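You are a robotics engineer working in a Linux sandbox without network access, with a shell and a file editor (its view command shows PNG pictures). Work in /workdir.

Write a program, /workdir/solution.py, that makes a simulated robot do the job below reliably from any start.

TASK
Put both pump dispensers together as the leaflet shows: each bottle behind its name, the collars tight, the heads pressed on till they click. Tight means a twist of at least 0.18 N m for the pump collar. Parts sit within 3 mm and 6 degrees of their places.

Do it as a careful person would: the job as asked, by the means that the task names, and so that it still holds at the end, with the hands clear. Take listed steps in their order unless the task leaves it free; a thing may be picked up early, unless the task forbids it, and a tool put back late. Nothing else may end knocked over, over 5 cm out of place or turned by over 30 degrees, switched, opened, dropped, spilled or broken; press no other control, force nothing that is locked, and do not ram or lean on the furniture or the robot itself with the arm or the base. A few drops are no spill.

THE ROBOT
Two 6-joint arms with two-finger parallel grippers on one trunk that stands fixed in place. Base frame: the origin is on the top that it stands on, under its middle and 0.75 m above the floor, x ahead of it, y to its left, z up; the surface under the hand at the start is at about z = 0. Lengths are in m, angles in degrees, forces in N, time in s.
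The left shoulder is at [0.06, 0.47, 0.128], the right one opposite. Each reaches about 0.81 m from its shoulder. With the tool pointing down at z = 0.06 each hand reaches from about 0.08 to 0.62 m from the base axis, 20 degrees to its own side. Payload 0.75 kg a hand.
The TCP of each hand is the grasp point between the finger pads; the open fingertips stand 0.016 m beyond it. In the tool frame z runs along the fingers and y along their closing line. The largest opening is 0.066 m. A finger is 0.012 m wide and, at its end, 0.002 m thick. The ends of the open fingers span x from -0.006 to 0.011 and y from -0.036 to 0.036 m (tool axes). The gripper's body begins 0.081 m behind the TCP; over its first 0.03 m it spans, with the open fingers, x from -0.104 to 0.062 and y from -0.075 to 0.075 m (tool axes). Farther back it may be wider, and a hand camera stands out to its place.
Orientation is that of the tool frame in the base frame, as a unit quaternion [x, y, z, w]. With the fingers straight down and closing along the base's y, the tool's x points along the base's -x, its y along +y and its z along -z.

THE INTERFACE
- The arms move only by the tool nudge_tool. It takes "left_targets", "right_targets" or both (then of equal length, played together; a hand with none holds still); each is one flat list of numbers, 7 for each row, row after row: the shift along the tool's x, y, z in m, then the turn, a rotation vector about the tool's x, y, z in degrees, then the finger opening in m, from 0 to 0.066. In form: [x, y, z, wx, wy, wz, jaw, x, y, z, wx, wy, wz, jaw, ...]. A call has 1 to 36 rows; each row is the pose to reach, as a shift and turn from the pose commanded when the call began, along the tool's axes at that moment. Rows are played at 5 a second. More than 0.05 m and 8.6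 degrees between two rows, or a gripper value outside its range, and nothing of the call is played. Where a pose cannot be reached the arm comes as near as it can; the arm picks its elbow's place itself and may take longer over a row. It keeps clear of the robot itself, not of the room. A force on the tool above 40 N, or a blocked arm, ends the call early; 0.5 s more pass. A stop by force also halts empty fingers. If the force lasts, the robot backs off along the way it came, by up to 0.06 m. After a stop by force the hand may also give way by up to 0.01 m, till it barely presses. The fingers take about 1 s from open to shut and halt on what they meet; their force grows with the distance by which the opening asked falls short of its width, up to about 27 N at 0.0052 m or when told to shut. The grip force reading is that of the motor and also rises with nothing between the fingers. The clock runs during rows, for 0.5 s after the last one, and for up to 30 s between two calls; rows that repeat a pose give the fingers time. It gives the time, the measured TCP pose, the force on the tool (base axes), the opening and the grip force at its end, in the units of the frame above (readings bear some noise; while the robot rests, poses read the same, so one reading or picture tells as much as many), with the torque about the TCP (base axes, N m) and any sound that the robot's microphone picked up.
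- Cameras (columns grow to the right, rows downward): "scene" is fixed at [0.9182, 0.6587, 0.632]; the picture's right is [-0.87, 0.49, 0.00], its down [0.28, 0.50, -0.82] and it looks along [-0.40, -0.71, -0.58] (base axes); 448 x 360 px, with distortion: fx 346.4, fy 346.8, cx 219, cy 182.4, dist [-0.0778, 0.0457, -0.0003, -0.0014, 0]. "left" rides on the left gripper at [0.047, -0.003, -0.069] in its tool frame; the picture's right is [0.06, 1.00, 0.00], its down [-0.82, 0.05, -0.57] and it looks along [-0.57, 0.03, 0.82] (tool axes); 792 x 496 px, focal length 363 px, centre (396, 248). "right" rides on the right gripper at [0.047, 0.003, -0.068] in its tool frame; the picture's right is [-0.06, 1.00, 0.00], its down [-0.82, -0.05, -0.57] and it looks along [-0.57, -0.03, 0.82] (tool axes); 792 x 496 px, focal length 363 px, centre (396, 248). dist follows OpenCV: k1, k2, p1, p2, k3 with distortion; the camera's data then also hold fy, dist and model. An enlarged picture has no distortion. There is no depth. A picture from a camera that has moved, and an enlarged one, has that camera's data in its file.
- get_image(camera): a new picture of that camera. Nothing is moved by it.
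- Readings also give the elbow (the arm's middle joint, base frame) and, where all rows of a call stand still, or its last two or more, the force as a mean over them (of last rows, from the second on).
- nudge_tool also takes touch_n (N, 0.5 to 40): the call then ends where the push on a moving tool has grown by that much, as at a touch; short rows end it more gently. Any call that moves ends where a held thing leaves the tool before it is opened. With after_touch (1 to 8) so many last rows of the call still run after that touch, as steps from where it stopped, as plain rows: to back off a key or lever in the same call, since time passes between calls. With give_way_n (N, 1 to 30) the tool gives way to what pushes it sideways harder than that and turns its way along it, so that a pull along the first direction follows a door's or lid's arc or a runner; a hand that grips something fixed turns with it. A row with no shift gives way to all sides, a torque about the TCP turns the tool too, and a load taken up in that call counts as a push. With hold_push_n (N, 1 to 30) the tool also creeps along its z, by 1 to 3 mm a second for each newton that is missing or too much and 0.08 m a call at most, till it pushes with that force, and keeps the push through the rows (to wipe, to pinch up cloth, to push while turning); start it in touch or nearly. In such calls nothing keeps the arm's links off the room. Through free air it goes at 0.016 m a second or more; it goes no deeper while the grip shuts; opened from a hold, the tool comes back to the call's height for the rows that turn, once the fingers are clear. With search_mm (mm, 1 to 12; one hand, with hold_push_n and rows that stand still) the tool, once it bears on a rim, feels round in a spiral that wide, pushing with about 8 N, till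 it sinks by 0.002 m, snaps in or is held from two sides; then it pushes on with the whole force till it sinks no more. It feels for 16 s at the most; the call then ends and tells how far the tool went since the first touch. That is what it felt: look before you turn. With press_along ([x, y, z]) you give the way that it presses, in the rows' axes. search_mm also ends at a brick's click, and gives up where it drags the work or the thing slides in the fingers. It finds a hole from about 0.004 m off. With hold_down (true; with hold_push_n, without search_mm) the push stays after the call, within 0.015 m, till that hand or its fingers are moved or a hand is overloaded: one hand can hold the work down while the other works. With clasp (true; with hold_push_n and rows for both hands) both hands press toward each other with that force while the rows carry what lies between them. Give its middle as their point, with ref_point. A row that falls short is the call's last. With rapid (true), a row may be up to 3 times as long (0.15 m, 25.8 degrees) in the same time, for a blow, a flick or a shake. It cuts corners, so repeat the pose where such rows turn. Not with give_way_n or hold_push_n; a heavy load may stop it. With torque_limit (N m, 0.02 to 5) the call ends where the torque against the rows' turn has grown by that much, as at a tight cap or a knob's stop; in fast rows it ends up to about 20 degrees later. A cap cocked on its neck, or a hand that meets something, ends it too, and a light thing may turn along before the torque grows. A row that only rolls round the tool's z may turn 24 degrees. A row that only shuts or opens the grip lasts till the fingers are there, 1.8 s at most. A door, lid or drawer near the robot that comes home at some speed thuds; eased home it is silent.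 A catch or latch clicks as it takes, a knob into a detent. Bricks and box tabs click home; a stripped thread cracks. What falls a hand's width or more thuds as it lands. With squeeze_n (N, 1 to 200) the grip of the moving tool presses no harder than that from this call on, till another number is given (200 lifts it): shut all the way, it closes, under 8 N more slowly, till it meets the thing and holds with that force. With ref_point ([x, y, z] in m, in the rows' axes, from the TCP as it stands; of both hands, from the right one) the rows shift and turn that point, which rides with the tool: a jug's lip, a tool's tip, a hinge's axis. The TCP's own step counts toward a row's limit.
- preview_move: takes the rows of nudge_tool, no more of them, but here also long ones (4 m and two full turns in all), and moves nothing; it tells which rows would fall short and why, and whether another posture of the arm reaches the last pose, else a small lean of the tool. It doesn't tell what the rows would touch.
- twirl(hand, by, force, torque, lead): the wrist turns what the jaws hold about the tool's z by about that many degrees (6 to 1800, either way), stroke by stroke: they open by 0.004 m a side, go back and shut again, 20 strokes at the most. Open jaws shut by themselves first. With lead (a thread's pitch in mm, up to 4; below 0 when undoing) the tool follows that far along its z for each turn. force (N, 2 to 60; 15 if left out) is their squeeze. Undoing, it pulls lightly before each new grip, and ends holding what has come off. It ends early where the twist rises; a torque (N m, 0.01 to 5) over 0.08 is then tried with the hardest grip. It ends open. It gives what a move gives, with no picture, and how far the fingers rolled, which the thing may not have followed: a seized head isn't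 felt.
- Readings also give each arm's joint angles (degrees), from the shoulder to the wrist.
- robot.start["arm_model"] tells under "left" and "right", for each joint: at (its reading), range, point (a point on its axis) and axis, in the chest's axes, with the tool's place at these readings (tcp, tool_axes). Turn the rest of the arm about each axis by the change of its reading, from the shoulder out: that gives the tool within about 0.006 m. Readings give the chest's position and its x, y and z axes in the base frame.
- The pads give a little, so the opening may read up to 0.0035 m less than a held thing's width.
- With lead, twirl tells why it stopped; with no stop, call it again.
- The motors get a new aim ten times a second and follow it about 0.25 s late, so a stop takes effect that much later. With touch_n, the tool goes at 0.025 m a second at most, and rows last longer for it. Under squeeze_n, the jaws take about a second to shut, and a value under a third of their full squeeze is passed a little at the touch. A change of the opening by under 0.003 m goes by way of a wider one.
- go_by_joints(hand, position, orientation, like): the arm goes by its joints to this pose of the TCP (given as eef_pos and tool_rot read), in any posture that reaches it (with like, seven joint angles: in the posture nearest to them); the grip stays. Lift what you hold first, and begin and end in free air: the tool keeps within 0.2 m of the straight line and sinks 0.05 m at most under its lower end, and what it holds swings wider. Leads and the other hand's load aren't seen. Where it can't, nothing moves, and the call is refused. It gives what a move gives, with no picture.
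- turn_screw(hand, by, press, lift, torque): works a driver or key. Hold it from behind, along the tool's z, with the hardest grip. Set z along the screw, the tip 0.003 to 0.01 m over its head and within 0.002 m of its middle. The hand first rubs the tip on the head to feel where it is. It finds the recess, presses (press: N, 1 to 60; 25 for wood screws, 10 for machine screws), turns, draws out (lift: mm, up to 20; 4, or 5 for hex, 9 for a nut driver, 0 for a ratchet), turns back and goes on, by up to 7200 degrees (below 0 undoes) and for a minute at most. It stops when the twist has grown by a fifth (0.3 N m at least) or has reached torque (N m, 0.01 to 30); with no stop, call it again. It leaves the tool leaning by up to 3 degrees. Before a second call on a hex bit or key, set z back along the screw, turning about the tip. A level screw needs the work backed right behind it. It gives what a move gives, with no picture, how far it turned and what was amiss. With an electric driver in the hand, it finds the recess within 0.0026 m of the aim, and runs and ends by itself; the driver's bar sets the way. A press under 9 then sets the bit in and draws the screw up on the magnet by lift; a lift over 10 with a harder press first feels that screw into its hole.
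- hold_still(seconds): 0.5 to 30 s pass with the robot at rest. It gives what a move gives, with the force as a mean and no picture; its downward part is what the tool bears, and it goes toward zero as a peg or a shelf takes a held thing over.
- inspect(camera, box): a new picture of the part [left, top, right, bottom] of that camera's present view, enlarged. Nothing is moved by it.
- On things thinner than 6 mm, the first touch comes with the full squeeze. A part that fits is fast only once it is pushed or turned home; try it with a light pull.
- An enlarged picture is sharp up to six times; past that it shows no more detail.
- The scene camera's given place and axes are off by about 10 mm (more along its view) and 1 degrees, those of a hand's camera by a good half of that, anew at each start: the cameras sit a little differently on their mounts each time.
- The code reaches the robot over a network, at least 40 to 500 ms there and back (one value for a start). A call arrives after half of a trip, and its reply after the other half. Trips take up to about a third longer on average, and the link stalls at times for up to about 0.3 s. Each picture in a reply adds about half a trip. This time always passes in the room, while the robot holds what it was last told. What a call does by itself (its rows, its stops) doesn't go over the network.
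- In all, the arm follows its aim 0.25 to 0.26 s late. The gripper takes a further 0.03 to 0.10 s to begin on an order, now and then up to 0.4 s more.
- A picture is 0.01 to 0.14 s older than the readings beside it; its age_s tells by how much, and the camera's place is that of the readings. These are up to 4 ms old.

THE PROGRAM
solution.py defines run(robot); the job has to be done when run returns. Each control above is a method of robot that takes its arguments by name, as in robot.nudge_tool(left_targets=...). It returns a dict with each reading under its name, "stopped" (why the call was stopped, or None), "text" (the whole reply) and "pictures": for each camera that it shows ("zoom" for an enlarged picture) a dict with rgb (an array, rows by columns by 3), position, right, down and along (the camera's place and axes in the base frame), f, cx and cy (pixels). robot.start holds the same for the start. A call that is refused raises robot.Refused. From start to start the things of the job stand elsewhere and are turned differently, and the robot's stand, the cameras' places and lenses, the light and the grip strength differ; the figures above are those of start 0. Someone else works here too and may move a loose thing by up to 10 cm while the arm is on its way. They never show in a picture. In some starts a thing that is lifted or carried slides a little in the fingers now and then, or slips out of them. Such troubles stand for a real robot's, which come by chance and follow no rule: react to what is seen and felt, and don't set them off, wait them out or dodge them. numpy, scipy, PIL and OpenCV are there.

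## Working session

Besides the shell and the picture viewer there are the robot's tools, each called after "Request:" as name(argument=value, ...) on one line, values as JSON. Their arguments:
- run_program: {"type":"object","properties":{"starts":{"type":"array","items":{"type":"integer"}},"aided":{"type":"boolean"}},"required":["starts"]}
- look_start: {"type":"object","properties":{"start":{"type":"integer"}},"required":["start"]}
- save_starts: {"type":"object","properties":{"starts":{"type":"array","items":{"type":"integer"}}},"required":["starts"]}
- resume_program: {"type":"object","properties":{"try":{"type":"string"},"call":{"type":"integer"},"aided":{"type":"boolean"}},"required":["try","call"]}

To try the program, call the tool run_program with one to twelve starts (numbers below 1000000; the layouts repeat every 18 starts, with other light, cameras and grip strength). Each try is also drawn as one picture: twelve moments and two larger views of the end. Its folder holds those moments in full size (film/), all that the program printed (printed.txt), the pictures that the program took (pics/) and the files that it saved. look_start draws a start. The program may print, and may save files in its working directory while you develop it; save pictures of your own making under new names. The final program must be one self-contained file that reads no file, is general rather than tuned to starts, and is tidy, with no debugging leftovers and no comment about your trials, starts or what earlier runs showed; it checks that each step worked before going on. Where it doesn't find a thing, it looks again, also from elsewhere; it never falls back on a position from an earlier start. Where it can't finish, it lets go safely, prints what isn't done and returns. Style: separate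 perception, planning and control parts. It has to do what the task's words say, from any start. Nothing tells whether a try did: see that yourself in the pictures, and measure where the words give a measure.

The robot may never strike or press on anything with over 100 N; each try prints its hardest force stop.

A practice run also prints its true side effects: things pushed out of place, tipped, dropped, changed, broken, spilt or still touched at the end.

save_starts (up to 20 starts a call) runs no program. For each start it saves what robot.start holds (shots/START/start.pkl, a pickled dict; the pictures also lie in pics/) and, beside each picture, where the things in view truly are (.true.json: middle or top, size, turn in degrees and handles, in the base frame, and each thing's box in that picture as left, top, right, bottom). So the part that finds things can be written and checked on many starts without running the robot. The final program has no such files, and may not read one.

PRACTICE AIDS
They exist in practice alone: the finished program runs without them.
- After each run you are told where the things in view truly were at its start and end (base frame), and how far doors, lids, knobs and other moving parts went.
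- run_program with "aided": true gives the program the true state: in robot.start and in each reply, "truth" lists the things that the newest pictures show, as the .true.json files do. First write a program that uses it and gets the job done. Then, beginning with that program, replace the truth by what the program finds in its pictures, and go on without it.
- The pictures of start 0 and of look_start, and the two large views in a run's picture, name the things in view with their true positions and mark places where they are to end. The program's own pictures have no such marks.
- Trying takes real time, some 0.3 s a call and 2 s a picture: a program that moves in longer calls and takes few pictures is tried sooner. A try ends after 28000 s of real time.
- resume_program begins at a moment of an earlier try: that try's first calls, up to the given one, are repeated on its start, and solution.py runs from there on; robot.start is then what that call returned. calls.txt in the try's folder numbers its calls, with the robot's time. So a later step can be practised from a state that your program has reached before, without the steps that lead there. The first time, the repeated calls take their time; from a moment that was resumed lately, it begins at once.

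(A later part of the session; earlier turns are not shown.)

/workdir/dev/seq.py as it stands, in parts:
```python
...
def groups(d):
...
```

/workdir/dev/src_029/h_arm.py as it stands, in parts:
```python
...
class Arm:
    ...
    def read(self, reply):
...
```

```bash
cd /workdir/dev; cat src/j_job.py src/h_arm.py
```

```text
# --------------------------------------------------------------------------
# The job
# --------------------------------------------------------------------------

TRIES = 6


class Job:
    def __init__(self, robot):
        self.robot, self.assembly = robot, Assembly()
        self.hands = {side: Hand(robot, side, self.assembly) for side in SIDES}
        self.holder = None          # where the holder is
        self.home = None            # where it stood before it was first slid
        self.place = WORK_PLACE     # where it is wanted

    def free_hands(self):
        return [hand for hand in self.hands.values() if not hand.bench.load]

    def note_holder(self, pose):
        self.holder = pose.standing(0)
        for hand in self.hands.values():
            hand.bench.holder = self.holder

    def find_holder(self):
        for hand in self.free_hands():
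            pose = hand.find_holder()
            hand.park()
            if pose:
                return self.note_holder(pose)
        raise Trouble("the holder is not to be seen")

    def bring_holder(self):
        """Slides the holder to where it is wanted, in as many stages as the arms' reach asks for."""
        for attempt in range(TRIES):
            way = self.place.step_from(self.holder)
            if level_length(way) < 15 + attempt and abs(way[5]) < 12 + attempt / 2:
                return
            bulk = np.vstack([hand.bench.bulk(HOLDER) for hand in self.hands.values()])
            side, handle, share = plan_slide({hand.side: hand.arm.model for hand in self.free_hands()},
                                             self.assembly, self.holder, self.place, bulk)
            hand = self.hands[side]
            try:
                hand.grip_holder(handle)
                self.home = self.home or hand.bench.holder.standing(0)
                hand.slide(handle, self.holder.stepped(way * share))
                self.note_holder(hand.bench.holder)
                hand.park()
            except Trouble:
                hand.release()
                hand.park()
                self.find_holder()
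        raise Trouble("the holder does not slide to its place")

    def size_up_holder(self):
        for hand in self.hands.values():
            self.insist(hand, hand.size_up_holder)

    def read_names(self):
        """Gives each hand the pocket whose name plate has the colour of its bottle; else the leaflet's order holds."""
        right, left = (self.hands[side].bench for side in ("right", "left"))
        if right.bottle_tints and left.bottle_tints:
            wanted = unit(np.mean(right.bottle_tints, 0) - np.mean(left.bottle_tints, 0))
            far_side = name_contrast(scene_view(self.robot, self.holder.p, 150), self.holder)
            facing, contrast = max((far_side, right.names, left.names), key=lambda seen: abs(seen[1] @ wanted))
            if abs(contrast @ wanted) > 0.08:
                self.assembly.assign(facing, contrast @ wanted < 0)

    def sort_out(self, hand, trouble, afresh):
        if afresh or not hand.carries():
            hand.let_go()
        hand.park()
        if isinstance(trouble, HolderMoved):
            self.find_holder()
            self.bring_holder()

    def insist(self, hand, step, *arguments):
        """Takes a step, and after any trouble sorts things out and takes it again."""
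        trouble = None
        for attempt in range(TRIES):
            try:
                if trouble:
                    self.sort_out(hand, trouble, afresh=attempt == TRIES // 2)
                step(*arguments)
                return hand.park()
            except Trouble as newest:
                trouble = newest
        raise trouble

    def assemble(self):
        for hand in self.hands.values():
            hand.wake()
        for hand in self.hands.values():
            hand.learn_mount()
            hand.survey_tray()
        self.find_holder()
        self.bring_holder()
        self.size_up_holder()
        self.read_names()
        for kind, hand in itertools.product(KINDS, self.hands.values()):
            self.insist(hand, hand.add, kind)
        self.straighten_heads()

    def clear_hands(self):
        for hand in self.hands.values():
            if hand.bench.tray and (hand.bench.load or abs(hand.arm.pose.p[1]) < 250 or hand.arm.pose.p[2] < 170):
                hand.let_go()
                hand.park()

    def return_holder(self):
        """Slides the holder back to where it stood, stopping a little short so that the heads stay in reach."""
        if self.home:
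            way = WORK_PLACE.step_from(self.home)
            self.place = self.home.shifted(unit(way[:3]) * min(level_length(way), 15)).turned(np.clip(way[5], -10, 10))
            self.bring_holder()
            self.size_up_holder()
            self.straighten_heads()

    def straighten_heads(self):
        """Goes from head to head, till both are found straight in the same round."""
        hands = [hand for hand in self.hands.values() if HEAD in hand.fitted]
        for _ in range(2 * TRIES):
            for hand in hands:
                self.insist(hand, hand.straighten)
            if all(hand.straight for hand in hands):
                return

    def undone(self):
        steps = []
        for side, hand in self.hands.items():
            steps += [f"fitting the {side} {kind.name}" for kind in KINDS if kind not in hand.fitted]
            steps += [f"tightening the {side} collar"] * (not hand.tight)
            steps += [f"setting the {side} head straight"] * (not hand.straight)
        return steps


def run(robot):
    job = Job(robot)
    for stage in (job.assemble, job.clear_hands, job.return_holder, job.clear_hands):
        try:
            stage()
        except (Trouble, robot.Refused) as trouble:
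            print(f"Gave up: {trouble}.")
    if job.undone():
        print(f"Not done: {', '.join(job.undone())}.")
# --------------------------------------------------------------------------
# Control: moving a soft arm with friction in its joints
# --------------------------------------------------------------------------

ROW_SHIFT, ROW_TURN, ROWS_PER_CALL = 48.0, 8.3, 36
JOINT_STIFFNESS = np.radians([43, 265, 227, 78, 37, 10.4])


class Arm:
    """One arm: where it is, where it has been told to be, and the rows that move it."""

    def __init__(self, robot, side):
        self.robot, self.side = robot, side
        self.nominal, self.model = Kinematics(side), Kinematics(side)
        self.aim = None
        self.jaw = JAW_OPEN
        self.bias = np.zeros(6)
        self.heard = ""
        self.read(robot.start)

    @property
    def pose(self):
        return self.model.pose(self.joints)

    def read(self, reply):
        mirror = -SIDES[self.side]
        joints = np.delete(reply[f"{self.side}_joint angles"], 2) * [mirror, 1, 1, mirror, 1, mirror]
        told = Pose(1000 * np.asarray(reply[f"{self.side}_eef_pos"]),
                    Rotation.from_quat(reply[f"{self.side}_tool_rot"]).as_matrix())
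        trust = 1 / np.repeat([0.1, 0.05], 3)
        slopes = self.nominal.jacobian(joints) * trust[:, None]
        self.joints = joints + np.linalg.solve(slopes.T @ slopes + np.eye(6) / 0.03 ** 2,
                                               slopes.T @ (trust * told.step_from(self.nominal.pose(joints))))
        self.gap = 1000 * reply[f"{self.side}_finger_gap"]
        self.heard += " ".join(line for line in reply.get("text", "").splitlines() if line.startswith("heard"))

    def lag(self, joints, ways=0):
        """How far each joint stays off its command: its sag under gravity, and friction against the way it moves."""
        tool, points, axes = self.nominal.chain(joints)
        load = sum(mass * np.cross(place - points, -UP) * (np.arange(6) < carriers)[:, None]
                   for mass, place, carriers in ((1.45, points[2], 2), (0.4, points[3], 3), (0.22, tool.p, 6)))
        sag = (load * axes).sum(1) * 0.00981 / JOINT_STIFFNESS
        return self.bias + sag - ways * (np.array([0.28, 0.4, 0.3, 0.09, 0.08, 0.22]) + 0.27 * np.abs(sag))

    def take_command(self):
        """Gives the arm a known command, from which all later rows are reckoned."""
        self.bias = np.zeros(6)
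        self.aim = np.clip(self.joints - self.lag(self.joints), JOINT_LOW - 5, JOINT_HIGH)
        command = self.nominal.pose(self.aim)
        self.read(self.robot.go_by_joints(hand=self.side, position=(command.p / 1000).tolist(),
                                          orientation=Rotation.from_matrix(command.R).as_quat().tolist()))

    def rows_between(self, start, end):
        step = self.nominal.pose(end).step_from(self.nominal.pose(start))
        if np.linalg.norm(step[:3]) < ROW_SHIFT and np.linalg.norm(step[3:]) < ROW_TURN:
            return [end]
        return self.rows_between(start, (start + end) / 2) + self.rows_between((start + end) / 2, end)

    def play(self, aims, rest=0, **options):
        """Plays joint commands, each in as many rows as it needs, and then `rest` rows that stand still."""
        track = [self.aim]
        for aim in np.clip(aims, JOINT_LOW - 5, JOINT_HIGH + 1.5):
            track += self.rows_between(track[-1], aim)
        track = track[1:] + track[-1:] * rest
        while track:
            back, rows = self.nominal.pose(self.aim).inverse(), []
            for aim in track[:ROWS_PER_CALL]:
                step = back @ self.nominal.pose(aim)
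                if np.linalg.norm(rotvec_of(step.R)) > 170:
                    break
                rows.append([*step.p / 1000, *rotvec_of(step.R), np.clip(self.jaw / 1000, 0, 0.066)])
            reply = self.robot.nudge_tool(**{f"{self.side}_targets": np.ravel(rows).tolist()}, **options)
            self.read(reply)
            self.aim, track = track[len(rows) - 1], track[len(rows):]
            if "commanded pose is now" in reply["text"]:
                self.take_command()
            if reply["stopped"]:
                raise Stopped(f"a move was stopped ({reply['stopped']})")

    def strain(self, joints, force):
        """How far the joints must be commanded beyond their places for the fingertips to press with a force."""
        return np.degrees(np.dot(force, self.model.jacobian(joints, PINCH)[:3])) / 1000 / JOINT_STIFFNESS

    def aims_through(self, poses, speed, force):
        """Joint commands that draw the tool along straight lines through the poses, at `speed` mm a row."""
        path, start = [self.joints], self.pose
        for pose in poses:
            step = pose.step_from(start)
            count = max(np.linalg.norm(step[:3]) / speed, np.linalg.norm(step[3:]) / 7)
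            path += [self.model.joints(start.stepped(step * share)) for share in np.linspace(0, 1, int(count) + 2)[1:]]
            start = pose
        aims, ways = [], np.zeros(6)
        for before, joints in zip(path, path[1:]):
            ways = np.clip(ways + (joints - before) / 0.08, -1, 1)
            aims.append(joints - self.lag(joints, ways) + self.strain(joints, force))
        return aims

    def go(self, *poses, speed=38.0, jaw=None, rest=1, force=(0, 0, 0), **options):
        if self.model.margin(poses[-1]) < -8:
            raise Trouble(f"the {self.side} arm does not reach that far")
        self.jaw = self.jaw if jaw is None else jaw
        self.play(self.aims_through(poses, speed, force), rest, **options)

    def set_jaw(self, jaw, **options):
        """Opens or shuts the fingers, with the arm slack where it stands."""
        self.jaw = jaw
        self.play([self.joints - self.lag(self.joints)], rest=2 if jaw else 5, **options)

    def miss(self, goal, point=PINCH):
        """The shift of a point of the tool, and the turn, that are left to the goal."""
        return (goal @ Pose(point)).step_from(self.pose @ Pose(point))

    def drag(self, goal):
        """Takes the tool to a goal against the friction of what it holds."""
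        self.go(goal, speed=10, force=5 * unit(self.miss(goal)[:3] * (1, 1, 0)))
        for _ in range(4):
            miss = self.miss(goal)
            if np.hypot(*miss[:2]) < 5 and abs(miss[5]) < 2.5:
                return
            aim = self.aim + np.clip(self.model.joints(goal) - self.joints, -1.5, 1.5)
            self.play(np.linspace(self.aim, aim, 3)[1:], rest=1)

    def settle(self, goal, point=PINCH, across=0.7, rise=1.2, angle=1.2, tries=12):
        """Brings a point of the tool exactly to its goal, moving as few joints as the tolerances allow."""
        trust = 1 / np.array([0.55 * across, 0.55 * across, rise, angle, angle, angle])
        urge = np.zeros(6)
        for attempt in range(tries + 1):
            miss = self.miss(goal, point)
            worst = max(level_length(miss) / across, abs(miss[2]) / rise, np.linalg.norm(miss[3:]) / (1.3 * angle))
            there = worst < 1 + 0.1 * max(attempt - 5, 0)
            if there or attempt == tries:
                return there
            slopes = self.model.jacobian(self.joints, point) * trust[:, None]
            for used in ([3], [4], [1], [3, 4], [1, 4], [1, 3], [3, 4, 5], [1, 3, 4, 5], [0, 3, 4, 5], [0, 1, 3, 4, 5],
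                         [1, 2, 3, 4, 5], [0, 1, 2, 3, 4, 5]):
                change = np.zeros(6)
                change[used] = np.linalg.lstsq(slopes[:, used], miss * trust, rcond=None)[0]
                if np.linalg.norm(miss * trust - slopes @ change) < 0.95:
                    break
            change /= max(1, np.abs(change).max() / 5)
            before, ways = self.joints, np.sign(change) * (np.abs(change) > 0.04)
            urge *= urge * ways > 0
            self.play([before + change - self.lag(before + change, ways) + urge], rest=1)
            moved = self.joints - before
            self.bias += 0.3 * (np.abs(moved) > 0.15) * (self.joints - self.aim - self.lag(self.joints, np.sign(moved)))
            stuck = moved * ways < 0.4 * np.abs(change)
            urge = np.where(stuck, np.clip(urge + 0.1 * ways + 0.3 * change, -0.8, 0.8), 0)
```

```bash
cd /workdir/dev; cat src/g_planning.py; cat lib.py; cat z_spy.py z_short.py snap.py
```

```text
# --------------------------------------------------------------------------
# Planning: grips that can be reached and leave room for the hand
# --------------------------------------------------------------------------

WORK_PLACE = Pose((445, -5, 0))


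def box_corners(low, high):
    return np.array(list(itertools.product(*zip(low, high))), float)


HAND_BODY = [box_corners((-104, -35, -130), (30, 35, -81)), box_corners((-35, -70, -111), (25, 70, -69)),
             box_corners((25, -22, -111), (64, 22, -62))]
BODY_FACES = [ConvexHull(corners).equations for corners in HAND_BODY]
FINGER_FACES = ConvexHull(finger_corners(0, 1)).equations


def pinching(point, axes):
    """The tool's pose with the middle of its fingertips at a point."""
    return Pose(point - axes @ PINCH, axes)


def room_for_hand(tool, gap, bulk):
    """About how far the hand stays from these points, and its body from the trays."""
    local = tool.inverse() @ bulk
    beside = np.column_stack([local[:, 0], np.abs(local[:, 1]) - gap / 2, local[:, 2]])
    gaps = [(points @ faces[:, :3].T + faces[:, 3]).max(1).min()
            for points, faces in [(beside, FINGER_FACES)] + [(local, faces) for faces in BODY_FACES]]
    return min(*gaps, (tool @ np.vstack(HAND_BODY))[:, 2].min() - TRAY_TOP)


def room_for_arm(model, tool):
    """About how far the arm and the hand stay from the strip behind the work, where the leaflet stands."""
    elbow, wrist = model.chain(model.joints(tool))[1][2:4]
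    links = np.vstack([along(model.shoulder + UP * 35, elbow + UP * 35, 8), elbow, along(elbow, wrist, 8)])
    rooms = []
    for points, radius in ((links, 30), (tool @ np.vstack(HAND_BODY), 0)):
        x, y, z = points.T
        rooms.append(np.max([z - 265, 0.95 * (x - 345) + 0.32 * z, np.abs(y + 35) - 295], axis=0).min() - radius)
    return min(rooms)


def shortfall(value, wanted):
    return max(0.0, wanted - value)


def clear_of(bulk, tool, hanging=0.0):
    """The pose, raised till the hand and what hangs from it pass over all that stands near."""
    top = bulk[level_length(bulk - tool.p) < 65, 2].max(initial=TRAY_TOP)
    tool = tool.raised(shortfall(tool.p[2], top + 33 + hanging))
    while room_for_hand(tool, JAW_OPEN, bulk) < 20:
        tool = tool.raised(10)
    return tool


def plan_route(model, start, goal, bulk, hanging):
    """Poses that lead up, across and down to a goal, no higher than the things on the way ask for."""
    step = goal.step_from(start)
    count = 2 + int(max(level_length(step) / 32, np.linalg.norm(step[3:]) / 25))
    poses = [clear_of(bulk, start.stepped(step * share * (1, 1, 0, 1, 1, 1)).raised(min(step[2], 0) * share), hanging)
             for share in np.linspace(0, 1, count)]
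    heights = [pose.p[2] for pose in poses] + [goal.p[2]]
    ramps = [max(height - 35 * max(abs(i - k) - 1, 0) for k, height in enumerate(heights)) for i in range(count)]
    return [model.eased(pose.raised(height - pose.p[2])) for pose, height in zip(poses, ramps)] + [goal]


def plan_look(model, mount, point, swerve, distance, bulk):
    """A tool pose whose camera shows a point from above, turned by about `swerve` from the arm's own heading."""
    sight, options = mount.p + about_y(-23) @ UP * distance, []
    for change, tilt in itertools.product(range(-45, 46, 15), range(-10, 36, 5)):
        axes = tool_axes(model.heading_to(point) + swerve + change, tilt)
        tool = clear_of(bulk, Pose(point - axes @ sight, axes))
        options.append((abs(change) / 5 + tilt / 3 + 2 * shortfall(model.margin(tool), 20)
                        + 4 * shortfall(room_for_arm(model, tool), 35), tool))
    return min(options, key=lambda option: option[0])[1]


def plan_fit(model, kind, held, seat):
    """The best turn on its seat for a part that is held so, and what speaks against it."""
    def askew(angle):
        return abs(wrap(bearing((seat.turned(angle) @ held.inverse()).R[:, 1]) - 90 - model.heading_to(seat.p)))

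    angle = min(np.arange(0, 360, kind.period or 10), key=lambda angle: askew(angle) + kind.period / 2 * (angle > 0))
    above = seat.turned(angle).raised(max(45, 120 - kind.seat) if kind is not BOTTLE else 60) @ held.inverse()
    return angle, askew(angle) / 8 + 2 * shortfall(model.margin(above), 15)


def plan_grip(model, kind, pose, seat, bulk, gap):
    """The tool's axes for taking a standing part."""
    point, options = pose @ (UP * kind.grip), []
    for tilt, swerve in itertools.product((16, 22, 28, 34, 40), range(-90, 91, 15)):
        tool = pinching(point, tool_axes(model.heading_to(point) + swerve, tilt))
        if min(model.margin(tool), model.margin(tool.raised(60))) > 0:
            cost = (abs(tilt - 22) / 2 + abs(swerve) / 7 + 0.5 * shortfall(model.joints(tool)[2], 62)
                    + 4 * shortfall(min(room_for_hand(tool, gap, bulk), room_for_arm(model, tool)), 12)
                    + plan_fit(model, kind, tool.inverse() @ pose, seat)[1])
            options.append((cost, tool.R))
    if not options:
        raise Trouble(f"the {kind.name} is out of reach")
    return min(options, key=lambda option: option[0])[1]


def plan_twist(model, tool, point, bulk, gap, most):
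    """The tool's turns about the vertical through a point, clockwise and step by step, as far as there is room."""
    def possible(angle):
        pose = tool.swung(UP * angle, point)
        return model.margin(pose) > 14 and min(room_for_hand(pose, gap, bulk), room_for_arm(model, pose)) > 8

    before, after = (list(itertools.takewhile(possible, range(2 * way, most * way, 4 * way))) for way in (1, -1))
    return before[::-1] + after


def plan_stroke(model, point, bulk, gap):
    """The tool's axes, step by step, for a long turn of the collar."""
    for tilt in (20, 26, 32):
        axes = tool_axes(model.heading_to(point), tilt)
        angles = plan_twist(model, pinching(point, axes), point, bulk, gap, 70)
        if len(angles) > 15:
            return [about_z(angle) @ axes for angle in angles]
    raise Trouble("there is no room to turn the collar")


def plan_regrip(model, place, bulk, gap, lean):
    """The tool's axes for taking hold of a fitted part from behind the spout, with room to lean it back."""
    options = []
    for tilt, swerve in itertools.product(range(18, 63, 4), range(-45, 46, 15)):
        grip = pinching(place.p, tool_axes(place.yaw + swerve, tilt))
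        tools = [grip, grip.raised(25), grip.swung(-lean * place.R[:, 1], place.p)]
        room = min(min(room_for_hand(tool, gap, bulk), room_for_arm(model, tool)) for tool in tools)
        margin, askew = min(map(model.margin, tools)), wrap(place.yaw + swerve - model.heading_to(place.p))
        options.append((tilt / 2 + abs(swerve * lean) / 80 + abs(askew) / 7
                        + shortfall(margin, 25) + 9 * shortfall(margin, 5) + 4 * shortfall(room, 12), grip.R))
    return min(options, key=lambda option: option[0])[1]


@dataclass
class Handle:
    """A grip by which the holder can be slid."""
    tool: Pose          # in the holder's frame
    width: float
    retreat: np.ndarray
    cost: float

    @property
    def gap(self):
        return min(self.width + 22, JAW_OPEN)


def holder_handles(assembly):
    """Across both middle walls or on a single wall where pockets are empty, else on the bottles' bodies."""
    filled = [assembly.pockets[side].p[1] for side, kinds in assembly.fitted.items() if kinds]
    low, wall = POCKET_TOP - 9, (POCKET_IN + POCKET_OUT) / 2
    if not filled:
        for tilt in range(20, 56, 5):
            yield Handle(pinching(UP * low, tool_axes(0, tilt)), 2 * (POCKET_Y - POCKET_IN), UP * 40, 0)
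    for y, heading in itertools.product((-POCKET_Y, POCKET_Y), (-90, 0, 90)):
        if y in filled:
            for tilt in (55, 62, 70):
                yield Handle(pinching(np.array([0, y, POCKET_TOP + 26]), tool_axes(heading, tilt)), 50,
                             about_z(heading) @ (-60, 0, 25), 20)
        else:
            for way, tilt in itertools.product((-1, 1), range(20, 57, 6)):
                point = about_z(heading) @ (0, way * wall, low) + (0, y, 0)
                yield Handle(pinching(point, tool_axes(heading, tilt)), POCKET_OUT - POCKET_IN, UP * 40, 40)


def plan_slide(models, assembly, holder, goal, bulk):
    """The side, the handle and the share of the way by which the holder is best brought toward a goal."""
    step, options, own = goal.step_from(holder), [], assembly.bulk()
    tall = np.vstack([own[own[:, 2] > 100], -UP * 100])
    for (side, model), handle in itertools.product(models.items(), holder_handles(assembly)):
        def tools(share):
            return [holder.stepped(step * share) @ handle.tool.shifted(way) for way in (0, handle.retreat)]

        def possible(share):
            return all(model.margin(tool) > 3 and np.abs(model.joints(tool)[[3, 5]]).max() < 125
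                       and room_for_hand(tool, handle.gap, bulk) > 3 for tool in tools(share))

        if room_for_hand(handle.tool, handle.gap, tall) > 5:
            shares = list(itertools.takewhile(possible, np.linspace(0, 1, 11)))
            if len(shares) > 1:
                lever = abs(np.cross(unit(step[:3]), holder.R @ (handle.tool @ PINCH))[2])
                room = min(room_for_arm(model, tool) for share in shares for tool in tools(share))
                options.append((handle.cost + 0.5 * lever - 200 * shares[-1] + 10 * shortfall(room, 5)
                                + shortfall(model.margin(holder @ handle.tool), 25), side, handle, shares[-1]))
    if not options:
        raise Trouble("the holder cannot be gripped where it stands")
    return min(options, key=lambda option: option[0])[1:]


import os; os.environ['OMP_NUM_THREADS']=os.environ['OPENBLAS_NUM_THREADS']='1'
import sys,json; sys.path.insert(0,'/workdir/dev')
from util import *
exec(''.join(open(f).read() for f in sorted(glob.glob('/workdir/dev/src/*.py'))))
np.set_printoptions(precision=2,suppress=True,linewidth=200)
def P(p): return '(%.1f %.1f %.1f y%.1f l%.1f)'%(*p.p,p.yaw,p.lean)
def draw(view,items,gamma=0.7,zoom=1,at=None,size=None):
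    im=np.uint8(255*(view.rgb[...,::-1]/255)**gamma).copy(); o=np.zeros(2)
    if at is not None:
        o=view.project(at)-np.array(size)/2/zoom; im=cv2.warpAffine(im,np.array([[zoom,0,-o[0]*zoom],[0,zoom,-o[1]*zoom]]),size,flags=cv2.INTER_CUBIC)
    for shape,pose in items:
        _,px,n=view.outline(shape,pose)
        if len(px)==0: continue
        off,cl=view.edges_near(px,n,2)
        for (x,y),f,c in zip((px-o)*zoom,off,cl): cv2.circle(im,(int(x*16),int(y*16)),14,(0,255,0) if c>0.3 and abs(f)<1 else (0,0,255),-1,cv2.LINE_AA,4)
    return im
def label(im,t):
    for c,k in(((0,0,0),3),((0,255,255),1)): cv2.putText(im,t,(3,14),0,.45,c,k,cv2.LINE_AA)
    return im
from snap import *
class Still:
    """robot that only serves one recorded picture"""
    def __init__(s,p): s.p=p
    def get_image(s,camera): return {'pictures':{camera:dict(s.p,rgb=rgb(s.p))}}
def shots(pattern,want):
    """yields (run, n, hand, picture) for snapshots where want(tag,hand)"""
    for d in sorted(glob.glob(f'/workdir/runs/{pattern}*')):
        if not os.path.exists(d+'/snaps.pkl'): continue
        Q={p['n']:p for p in pics(d)}; d=d.split('/')[-1]
        for n,tag,side,data in snaps(d):
            if tag=='park': continue
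            h=load_job(data,globals(),Still(Q[n])).hands[side]
            if want(tag,h): yield d,n,h,Q[n]
def true(p,name,near):
    T=[t for t in p['truth'] or [] if name in t['name'] and 'board' not in t['name'] and np.hypot(*(np.array(t['centre'][:2])*1000-near[:2]))<40]
    return T[0] if T else None

_read=Arm.read
def read(s,r): _read(s,r); s.force=np.array(r[s.side+'_ft_force']); s.torque=np.array(r[s.side+'_wrist_torque'])
Arm.read=read
def save(view,items,name):
    cv2.imwrite('v%04d_%s.jpg'%(REC.n-1,name),draw(view,items),[cv2.IMWRITE_JPEG_QUALITY,90])
def C(kind,pose): return '[%.1f %.1f z%.1f y%.1f l%.1f]'%(*(pose@(UP*kind.height/2))[:2],pose.p[2],pose.yaw,pose.lean)
KOF={id(k.shape):k for k in KINDS}
import sys
def _m(m,view,shape,who):
    k=KOF.get(id(shape)); name=k.name if k else 'tray' if who=='see_tray' else 'holder'
    save(view,[(shape,m.pose)],who+'_'+name)
    return '%s %s %s sc %.2f n %d %s'%(who,name,C(k,m.pose) if k else P(m.pose),m.score,m.count,truth(name,m.pose.p))
def _loc(m,view,shape,*a,**k):
    who=sys._getframe(2).f_code.co_name
    return None if who in('<listcomp>','search_holder') else _m(m,view,shape,who)
spy(None,'locate',_loc)
spy(Bench,'match_fitted',lambda m,s,view,kind,sig:_m(m,view,kind.shape,'guide' if sig[2]<1 else 'done'))
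def _held(view,s):
    c,view.covers=view.covers,[]; p=s.arm.pose@s.held; m=refine([(view,s.load.shape)],p,1e6*np.eye(6),reaches=(1.5,)); t=_m(m,view,s.load.shape,'held'); view.covers=c
    return t+' at %s gap %.1f'%(s.held@(UP*s.load.grip),s.arm.gap)
spy(Bench,'see_held',_held)
spy(Bench,'search_holder',lambda p,s:P(p)+truth('holder',p.p) if p else 'none')
spy(HandCamera,'find_mount',lambda r,s,_:'%.2f %s'%(r,s.mount.p-s.told_mount.p))
spy(None,'name_contrast',lambda r,*a:str((r[0],r[1]*100)))
spy(Assembly,'assign',lambda r,s,*a:str(a))
spy(None,'plan_slide',lambda r,m,a,h,g,b:'%s %s tilt %d w %d share %.1f from %s to %s'%(r[0],r[1].tool@PINCH,180-r[1].tool.lean,r[1].width,r[2],P(h),P(g)))
spy(None,'plan_grip',lambda r,m,k,p,*a:'%s %s tilt %.0f swerve %.0f'%(m.side,k.name,180-Pose(R=r).lean,wrap(bearing(r[:,1])-90-m.heading_to(p.p))))
spy(None,'plan_stroke',lambda r,*a:'%d tilt %.0f'%(len(r),180-Pose(R=r[0]).lean))
_settle=Arm.settle
def settle(s,g,point=PINCH,**k):
    n=REC.n; r=_settle(s,g,point,**k); log('settle',sys._getframe(1).f_code.co_name,REC.n-n,'' if r else 'FAILED',s.miss(g,point)); return r
Arm.settle=settle
def state(s,tag):
    REC.get_image(camera='scene'); p=s.pose.p
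    log('   ',tag,*[k+truth(k,p)[4:] for k in('collar','piston','head','bottle','holder')])
spy(Arm,'drag',lambda r,s,g:str(s.miss(g)))
spy(Hand,'lower',lambda r,s,t,h:'%s %s %s'%(h,r,s.arm.miss(s.holding_at(t,h),s.bench.held.p)))
_go=Arm.go
def go(s,*poses,**k):
    try: _go(s,*poses,**k)
    finally:
        if 'force' in k and 'torque_limit' not in k: log('   push',k['force'],'miss',s.miss(poses[-1]),'lag6 %.2f'%(s.joints-s.aim)[5],'F',s.force,'T',s.torque,'gap %.1f'%s.gap)
Arm.go=go
def _init(s,*a): Exception.__init__(s,*a); log('TROUBLE',*a)
Trouble.__init__=_init
def zoom(point,name,span=110):
    cv2.imwrite('z%04d_%s.jpg'%(REC.n,name),np.uint8(scene_view(REC,point,span).rgb[...,::-1]))
spy(Job,'straighten_heads',lambda r,s:'DONE')
spy(Job,'return_holder',lambda r,s:zoom(s.holder.p+UP*90,'end') or 'END '+str(s.undone()))
def tr(b): p=b.seat(HEAD).p; return ' '.join(k[0]+truth(k,p)[4:] for k in('collar','spring','piston','head'))
_seehead=Bench.see_head
spy(Bench,'see_head',lambda r,s:'%s %s %s'%(s.side,r,tr(s)))
def heads(s,tag):
    if HEAD in s.fitted and 'truth' in REC.start: REC.get_image(camera='scene'); return tag+' | '.join(tr(h.bench) for h in JOBS[-1].hands.values())
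spy(Hand,'grip_holder',lambda r,s,h:heads(s,''))
keep_snaps(globals())
_add=Hand.add
def add(s,kind):
    if kind is BALL: raise SystemExit
    _add(s,kind)
Hand.add=add

# ---- snapshots of the Job's state ----
import pickle, io
def dump_job(job,G):
    class Pk(pickle.Pickler):
        def persistent_id(s,o):
            if isinstance(o,type) and o.__name__ in G and o.__module__==G['Pose'].__module__: return o.__name__
            if isinstance(o,G['Kind']): return o.name.upper()
            if o is job.robot: return 'ROBOT'
    b=io.BytesIO(); Pk(b).dump(job); return b.getvalue()
def load_job(data,G,robot):
    class Un(pickle.Unpickler):
        def persistent_load(s,k): return robot if k=='ROBOT' else G[k]
    return Un(io.BytesIO(data)).load()
def keep_snaps(G,path='snaps.pkl'):
    import sys
    f=open(path,'wb'); J=G.setdefault('JOBS',[]); init=G['Job'].__init__; view=G['HandCamera'].view; park=G['Hand'].park
    def put(tag,side): 
        if J: pickle.dump((G['REC'].n-1,tag,side,dump_job(J[-1],G)),f); f.flush()
    def i(s,*a): init(s,*a); J.append(s)
    def v(s): r=view(s); put('/'.join(n for n in(sys._getframe(k).f_code.co_name for k in range(1,6)) if n!='g'),s.arm.side); return r
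    def p(s): park(s); put('park',s.side)
    G['Job'].__init__=i; G['HandCamera'].view=v; G['Hand'].park=p
def snaps(d):
    out=[]
    with open(f'/workdir/runs/{d}/snaps.pkl','rb') as f:
        while True:
            try: out.append(pickle.load(f))
            except Exception: return out
```

```bash
cd /workdir; ls runs | tail -5; wc runs/031_start*/log.txt; grep -n -i "barrel" runs/031_start139/log.txt | tail -40 | cut -c1-260
```

```text
030_start141
030_start142
030_start143
031_start139
031_start140
  155  2291 13135 runs/031_start139/log.txt
  152  2214 12813 runs/031_start140/log.txt
  307  4505 25948 total
87: 160   250 plan_grip right barrel tilt 22 swerve 0 
88: 162   252 locate see_part barrel [543.2 -350.7 z7.5 y1.3 l0.8] sc 0.68 n 190 TRUE(537 -351 z8..115 y-178 l0) 
89: 164   254 locate see_part barrel [542.6 -350.9 z7.9 y1.4 l1.1] sc 0.72 n 196 TRUE(537 -351 z8..115 y-178 l0) 
91: 169   263 see_held held barrel [443.6 -124.7 z136.1 y31.5 l3.2] sc 0.71 n 176 TRUE(437 -124 z135..244 y-149 l4) at [ 2.82 -0.13 13.16] gap 30.0 
94: 171   266 see_held held barrel [455.0 -52.8 z123.3 y31.0 l0.1] sc 0.68 n 176 TRUE(448 -52 z123..230 y-150 l1) at [ 2.78 -0.13 13.26] gap 30.0 
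97: 173   269 see_held held barrel [455.0 -51.8 z76.4 y31.0 l0.3] sc 0.67 n 176 TRUE(448 -51 z76..184 y-150 l1) at [ 2.88 -0.1  13.13] gap 30.1 
111: 186   287 match_fitted done barrel [453.5 -51.6 z22.8 y0.9 l1.4] sc 0.75 n 182 TRUE(448 -51 z22..129 y-150 l0) 
112: 188   292 plan_grip left barrel tilt 22 swerve 0 
113: 190   294 locate see_part barrel [495.2 331.6 z7.8 y1.5 l1.4] sc 0.77 n 196 TRUE(496 331 z8..115 y-178 l0) 
114: 192   296 locate see_part barrel [495.3 331.4 z7.8 y1.5 l1.1] sc 0.71 n 195 TRUE(496 331 z8..115 y-178 l0) 
116: 196   304 see_held held barrel [433.8 115.4 z139.8 y-29.3 l0.8] sc 0.74 n 174 TRUE(433 114 z139..247 y-209 l2) at [ 3.47  0.02 13.04] gap 29.5 
119: 198   307 see_held held barrel [445.9 39.7 z124.7 y-29.5 l0.2] sc 0.71 n 174 TRUE(446 39 z124..232 y-209 l1) at [ 3.54  0.04 12.94] gap 29.5 
122: 200   310 see_held held barrel [446.2 38.7 z77.3 y-29.6 l0.2] sc 0.71 n 174 TRUE(446 38 z77..185 y-209 l1) at [ 3.44  0.03 13.13] gap 29.5 
136: 222   338 match_fitted done barrel [446.1 40.9 z22.5 y0.5 l1.5] sc 0.78 n 184 TRUE(447 40 z22..129 y-209 l0) 
```

```bash
cd /workdir/dev; cat seq.py; python3 seq.py 030 | grep -E "139|140"; cat src/a_geometry.py | sed -n 1,132p
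```

```text
# seq.py RUN                 -> picture counts per step
# seq.py RUN start:idx:n ... -> sheet of the first n pictures of those groups
import glob,re,sys,cv2,numpy as np
def groups(d):
    P=sorted((int(m[1]),m[2],p) for p in glob.glob(d+'/pics/*.png') for m in [re.search(r'pics/(\d+)_(\w+)',p)])
    G=[]
    for n,s,p in P:
        if n==0: continue
        if G and G[-1][0]==s[0]: G[-1][1].append(p)
        else: G.append([s[0],[p]])
    z=[g[0] for g in G].index('z') if any(g[0]=='z' for g in G) else -1
    return G[:z+1],G[z+1:]
if len(sys.argv)==2:
    for d in sorted(glob.glob('/workdir/runs/%s_*'%sys.argv[1])):
        a,b=groups(d); f=lambda G:' '.join('%s%d'%(s,len(p)) for s,p in G); print(d.split('start')[1],'%-28s'%f(a),'|',f(b))
else:
    ims=[]
    for a in sys.argv[2:]:
        s,i,n,*k=map(int,a.split(':')); P=groups('/workdir/runs/%s_start%d'%(sys.argv[1],s))[1][i][1][(k or [0])[0]:][:n]
        for p in P:
            im=np.uint8(255*(cv2.resize(cv2.imread(p),(360,225),interpolation=cv2.INTER_AREA)/255)**0.7); cv2.putText(im,'%d %s'%(s,p.split('/')[-1][:-4]),(4,16),0,0.5,(0,255,255),1); ims.append(im)
        while len(ims)%5: ims.append(0*ims[0])
    cv2.imwrite('/tmp/a.png',np.vstack([np.hstack(ims[i:i+5]) for i in range(0,len(ims),5)]))
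139 r7 l7 r2 l2 r1 l1 z1         | r6 l6 r5 l5 r6 l30 r3 l1
140 r7 l7 r5 l1 z1               | r6 l34 r3 l1
"""Puts two pump dispensers together, one with each arm.

The holder is slid to where both arms reach it well, the parts go in in the leaflet's order, and the holder is slid
back. Things are found by matching the outlines of their shapes in the pictures. Lengths are in mm, angles in degrees.
"""

import copy
import itertools
from dataclasses import dataclass

import cv2
import numpy as np
from scipy.optimize import least_squares
from scipy.spatial import ConvexHull
from scipy.spatial.transform import Rotation


class Trouble(Exception):
    """A step did not work out."""


class Stopped(Trouble):
    """The robot ended a move early."""


class HolderMoved(Trouble):
    """The holder is not where it was."""


# --------------------------------------------------------------------------
# Geometry
# --------------------------------------------------------------------------

UP = np.array([0.0, 0.0, 1.0])


def unit(v):
    v = np.asarray(v, float)
    return v / np.maximum(np.linalg.norm(v, axis=-1, keepdims=True), 1e-12)


def wrap(angle, period=360.0):
    return (angle + period / 2) % period - period / 2


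def turn(rotvec):
    return cv2.Rodrigues(np.radians(np.asarray(rotvec, float)))[0]


def rotvec_of(matrix):
    return Rotation.from_matrix(matrix).as_rotvec(degrees=True)


def about_y(angle):
    return turn([0, angle, 0])


def about_z(angle):
    return turn([0, 0, angle])


def bearing(v):
    return float(np.degrees(np.arctan2(v[1], v[0])))


def level_length(v):
    return np.hypot(v[..., 0], v[..., 1])


def swing(a, b):
    """The shortest rotation that takes direction a to direction b."""
    axis = np.cross(unit(a), unit(b))
    return turn(unit(axis) * np.degrees(np.arctan2(np.linalg.norm(axis), unit(a) @ unit(b))))


def grid(*spans):
    """All combinations of symmetric ranges, each given as (half width, step)."""
    axes = [np.arange(-round(half / step), round(half / step) + 1) * step for half, step in spans]
    return np.stack(np.meshgrid(*axes, indexing="ij"), -1).reshape(-1, len(spans)).astype(float)


class Pose:
    """A rigid transform; `@` applies it to another pose or to points."""

    def __init__(self, p=(0, 0, 0), R=None):
        self.p = np.array(p, float)
        self.R = np.eye(3) if R is None else np.array(R, float)

    def __matmul__(self, other):
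        if isinstance(other, Pose):
            return Pose(self.R @ other.p + self.p, self.R @ other.R)
        return np.asarray(other, float) @ self.R.T + self.p

    def inverse(self):
        return Pose(-self.R.T @ self.p, self.R.T)

    def shifted(self, shift):
        return Pose(self.p + shift, self.R)

    def raised(self, height):
        return self.shifted(UP * height)

    def turned(self, angle):
        return Pose(self.p, about_z(angle) @ self.R)

    def swung(self, rotvec, pivot):
        """Turned by a rotation vector about a point."""
        return Pose(pivot, turn(rotvec)) @ self.shifted(-pivot)

    def stepped(self, step):
        """Shifted by step[:3] and turned about its own origin by the rotation vector step[3:]."""
        return Pose(self.p + step[:3], turn(step[3:]) @ self.R)

    def step_from(self, other):
        return np.concatenate([self.p - other.p, rotvec_of(self.R @ other.R.T)])

    def upright(self):
        return Pose(self.p, swing(self.R[:, 2], UP) @ self.R)

    def standing(self, height):
        """Upright, with its origin at that height."""
        return Pose((*self.p[:2], height), about_z(self.yaw))

    @property
    def yaw(self):
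        return bearing(self.upright().R[:, 0])

    @property
    def lean(self):
        return float(np.degrees(np.arccos(np.clip(self.R[2, 2], -1, 1))))
```

```bash
cd /workdir/dev; python3 - <<'E'
import glob,cv2,numpy as np,re
import importlib.util,sys
sys.argv=['x','030']
exec(open('seq.py').read().split("if len(sys.argv)")[0])
P=groups('/workdir/runs/030_start139')[1][5][1][:6]
print(P)
ims=[np.uint8(255*(cv2.imread(p)/255)**0.7) for p in P]
cv2.imwrite('/tmp/a.png',cv2.resize(np.vstack([np.hstack(ims[i:i+2]) for i in (0,2,4)]),None,fx=0.9,fy=0.9,interpolation=cv2.INTER_AREA))
E
cat src/b_solids.py | sed -n 1,219p
```

```text
['/workdir/runs/030_start139/pics/218_left.png', '/workdir/runs/030_start139/pics/220_left.png', '/workdir/runs/030_start139/pics/229_left.png', '/workdir/runs/030_start139/pics/231_left.png', '/workdir/runs/030_start139/pics/233_left.png', '/workdir/runs/030_start139/pics/253_left.png']
# --------------------------------------------------------------------------
# Solids: each tells its outline as seen from an eye, and what it hides
# --------------------------------------------------------------------------

SKIN = 0.12


def along(a, b, count):
    share = (np.arange(count)[:, None] + 0.5) / count
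    return a + share * (b - a)


def samples_for(length, spacing):
    return int(round(round(length / 4) * 4 / spacing))


def outline_rows(points, tangents, normals):
    """Edge points with their tangents and normals; SKIN times the normal leads out of the solid."""
    rows = np.empty((len(points), 9))
    rows[:, :3], rows[:, 3:6], rows[:, 6:] = points, tangents, normals
    return rows


class Lathe:
    """A body turned about z. The profile runs counter-clockwise through (radius, height) corners;
    those that show as an edge have their rounding as a third entry."""

    def __init__(self, profile, at=(0, 0, 0)):
        self.profile, self.at = profile, np.array(at, float)
        self.corners = np.array([c[:2] for c in profile], float)
        self.following = np.roll(self.corners, -1, 0)
        self.faces = unit((self.following - self.corners)[:, ::-1] * [1, -1])

    def ring(self, i, eye, spacing):
        r, z, rounding = self.profile[i]
        before, after = self.faces[i - 1], self.faces[i]
        angle = np.arctan2(eye[1], eye[0]) + along(0, 2 * np.pi, max(12, samples_for(2 * np.pi * r, spacing)))
        out = np.hstack([np.cos(angle), np.sin(angle), 0 * angle])
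        sight = np.stack([out @ eye - r, np.full(len(out), eye[2] - z)], 1)
        middle, grazing = unit(before + after), unit(sight[:, ::-1] * [1, -1])
        against_background = (sight @ before) * (sight @ after) < 0
        normal = np.where(against_background[:, None], grazing * np.sign(grazing @ middle)[:, None], middle)
        inset = rounding * ((before + after) / (1 + before @ after) - normal)
        place, normal = np.array([r, z]) - inset, normal + inset / SKIN
        return outline_rows(self.at + place[:, :1] * out + place[:, 1:] * UP, out[:, [1, 0, 2]] * [-1, 1, 0],
                            normal[:, :1] * out + normal[:, 1:] * UP)

    def flanks(self, i, eye, spacing):
        (r, z), (r2, z2), (nr, nz) = self.corners[i], self.following[i], self.faces[i]
        cosine = (r - nz / nr * (eye[2] - z)) / max(np.hypot(eye[0], eye[1]), 1e-6)
        for side in (-1, 1) if abs(cosine) < 0.95 else ():
            angle = np.arctan2(eye[1], eye[0]) + side * np.arccos(cosine)
            out = np.array([np.cos(angle), np.sin(angle), 0])
            a, b = self.at + r * out + z * UP, self.at + r2 * out + z2 * UP
            yield outline_rows(along(a, b, max(2, samples_for(z2 - z, spacing))), unit(b - a), nr * out + nz * UP)

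    def outline(self, eye, spacing):
        rows = []
        for i, corner in enumerate(self.profile):
            if len(corner) == 3:
                rows.append(self.ring(i, eye - self.at, spacing))
            if self.faces[i, 0] > 0.3 and self.following[i, 1] - corner[1] > 2.5:
                rows.extend(self.flanks(i, eye - self.at, spacing))
        return np.vstack(rows)

    def hides(self, points, eye):
        p, d = points - self.at, eye - points + 1e-9
        (r, z), (r2, z2) = self.corners.T, self.following.T
        pp, pd, dd = ((a[:, :2] * b[:, :2]).sum(1, keepdims=True) for a, b in ((p, p), (p, d), (d, d)))
        flat = np.abs(z2 - z) < 1e-6
        t = (z - p[:, 2:]) / d[:, 2:]
        square = pp + 2 * t * pd + t * t * dd
        hit = flat & (t > 0) & (t < 1) & ((square - r * r) * (square - r2 * r2) < 0)
        slope = (r2 - r) / np.where(flat, 1, z2 - z)
        r0, dr = r + slope * (p[:, 2:] - z), slope * d[:, 2:]
        a, b = dd - dr ** 2 + 1e-12, pd - r0 * dr
        root = b * b - a * (pp - r0 ** 2)
        for sign in (-1, 1):
            t = (-b + sign * np.sqrt(np.abs(root))) / a
            height = p[:, 2:] + t * d[:, 2:]
            hit |= (root > 0) & (t > 0) & (t < 1) & ((height - z) * (height - z2) < 0)
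        return hit.any(1)


class Block:
    """A box that only hides things; its edges, where they count, are given as Lines."""

    def __init__(self, low, high):
        self.low, self.high = np.minimum(low, high), np.maximum(low, high)

    def outline(self, eye, spacing):
        return np.zeros((0, 9))

    def hides(self, points, eye):
        d = eye - points + 1e-9
        a, b = (self.low - points) / d, (self.high - points) / d
        return np.maximum(np.minimum(a, b).max(1), 0) < np.minimum(np.maximum(a, b).min(1), 1)


class Lines:
    """Straight edges, each as (one end, other end, outward direction)."""

    def __init__(self, lines):
        self.lines = np.array(lines, float)

    def outline(self, eye, spacing):
        return np.vstack([
            outline_rows(along(a, b, max(2, samples_for(np.linalg.norm(b - a), spacing))), unit(b - a), unit(out))
            for a, b, out in self.lines])

    def hides(self, points, eye):
        return np.zeros(len(points), bool)


class Print(Lines):
    """Lines on a flat face; they do not show when that is seen edge on."""

    def outline(self, eye, spacing):
        rows = super().outline(eye, spacing)
        return rows[(unit(eye - rows[:, :3]) * rows[:, 6:]).sum(1) > 0.2]


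class Rods(Lines):
    """Rounded edges of a given radius, each as (one end of its axis, other end, outward direction)."""

    def __init__(self, lines, radius):
        super().__init__(lines)
        self.radius = radius

    def outline(self, eye, spacing):
        rows = super().outline(eye, spacing)
        rims = tube_outline(rows[:, :3], rows[:, 3:6], self.radius, eye)
        return rims[(rims[:, 6:] * np.tile(rows[:, 6:], (2, 1))).sum(1) > 0.7]


def tube_outline(axis, tangents, radius, eye):
    sight = eye - axis
    sight -= tangents * (sight * tangents).sum(1, keepdims=True)
    sine = np.minimum(radius / np.linalg.norm(sight, axis=1, keepdims=True), 1)
    across = np.cross(tangents, unit(sight)) * np.sqrt(1 - sine ** 2)
    normals = [unit(sight) * sine + side * across for side in (-1, 1)]
    return np.vstack([outline_rows(axis + radius * n, tangents, n) for n in normals])


class Sphere:
    def __init__(self, radius, at):
        self.radius, self.at = radius, np.array(at, float)

    def outline(self, eye, spacing):
        sight = eye - self.at
        sine = self.radius / np.linalg.norm(sight)
        angle = along(0, 2 * np.pi, max(12, samples_for(2 * np.pi * self.radius, spacing)))
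        first = unit(np.cross(sight, [1e-3, 0, 1]))
        out = np.cos(angle) * first + np.sin(angle) * np.cross(unit(sight), first)
        normals = out * np.sqrt(1 - sine ** 2) + unit(sight) * sine
        return outline_rows(self.at + self.radius * normals, np.cross(unit(sight), out), normals)

    def hides(self, points, eye):
        d, to = unit(eye - points), self.at - points
        ahead = (d * to).sum(1)
        return (ahead > 0) & ((to * to).sum(1) - ahead ** 2 < self.radius ** 2)


class Coil:
    """A wire wound about z; `rise` lists (turns, height) along it."""

    def __init__(self, radius, wire, rise):
        self.radius, self.wire, self.rise = radius, wire, np.array(rise, float)

    def centre_line(self, turns):
        angle = 2 * np.pi * turns
        return np.stack([self.radius * np.cos(angle), self.radius * np.sin(angle), np.interp(turns, *self.rise.T)], 1)

    def outline(self, eye, spacing):
        turns = along(self.rise[0, 0], self.rise[-1, 0], int(150 / spacing))[:, 0]
        axis = self.centre_line(turns)
        return tube_outline(axis, unit(self.centre_line(turns + 1e-4) - axis), self.wire, eye)

    def hides(self, points, eye):
        axis = self.centre_line(np.linspace(self.rise[0, 0], self.rise[-1, 0], 360))
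        d = unit(eye - points)
        ahead = d @ axis.T - (d * points).sum(1)[:, None]
        square = (points ** 2).sum(1)[:, None] - 2 * points @ axis.T + (axis ** 2).sum(1)
        return ((ahead > 2) & (square - ahead ** 2 < self.wire ** 2)).any(1)


class Shape:
    """Solids in one frame, with the spacing of the points that stand for their edges."""

    def __init__(self, solids, spacing):
        self.solids, self.spacing = list(solids), spacing

    def hides(self, points, eye):
        return np.any([solid.hides(points, eye) for solid in self.solids], axis=0)

    def outline(self, eye, spacing):
        return np.vstack([solid.outline(eye, spacing) for solid in self.solids])

    def edges(self, eye):
        """Points and tangents of the edges that can be seen from the eye."""
        rows = self.outline(eye, self.spacing)
        rows = rows[~self.hides(rows[:, :3] + SKIN * rows[:, 6:], eye)]
        return rows[:, :3], rows[:, 3:6]


class Placed:
    """A shape at a pose, as one solid of a larger shape."""

    def __init__(self, shape, pose):
        self.shape, self.pose, self.back = shape, pose, pose.inverse()

    def outline(self, eye, spacing):
        rows = self.shape.outline(self.back @ eye, spacing)
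        return outline_rows(self.pose @ rows[:, :3], rows[:, 3:6] @ self.back.R, rows[:, 6:] @ self.back.R)

    def hides(self, points, eye):
        return self.shape.hides(self.back @ points, self.back @ eye)
```

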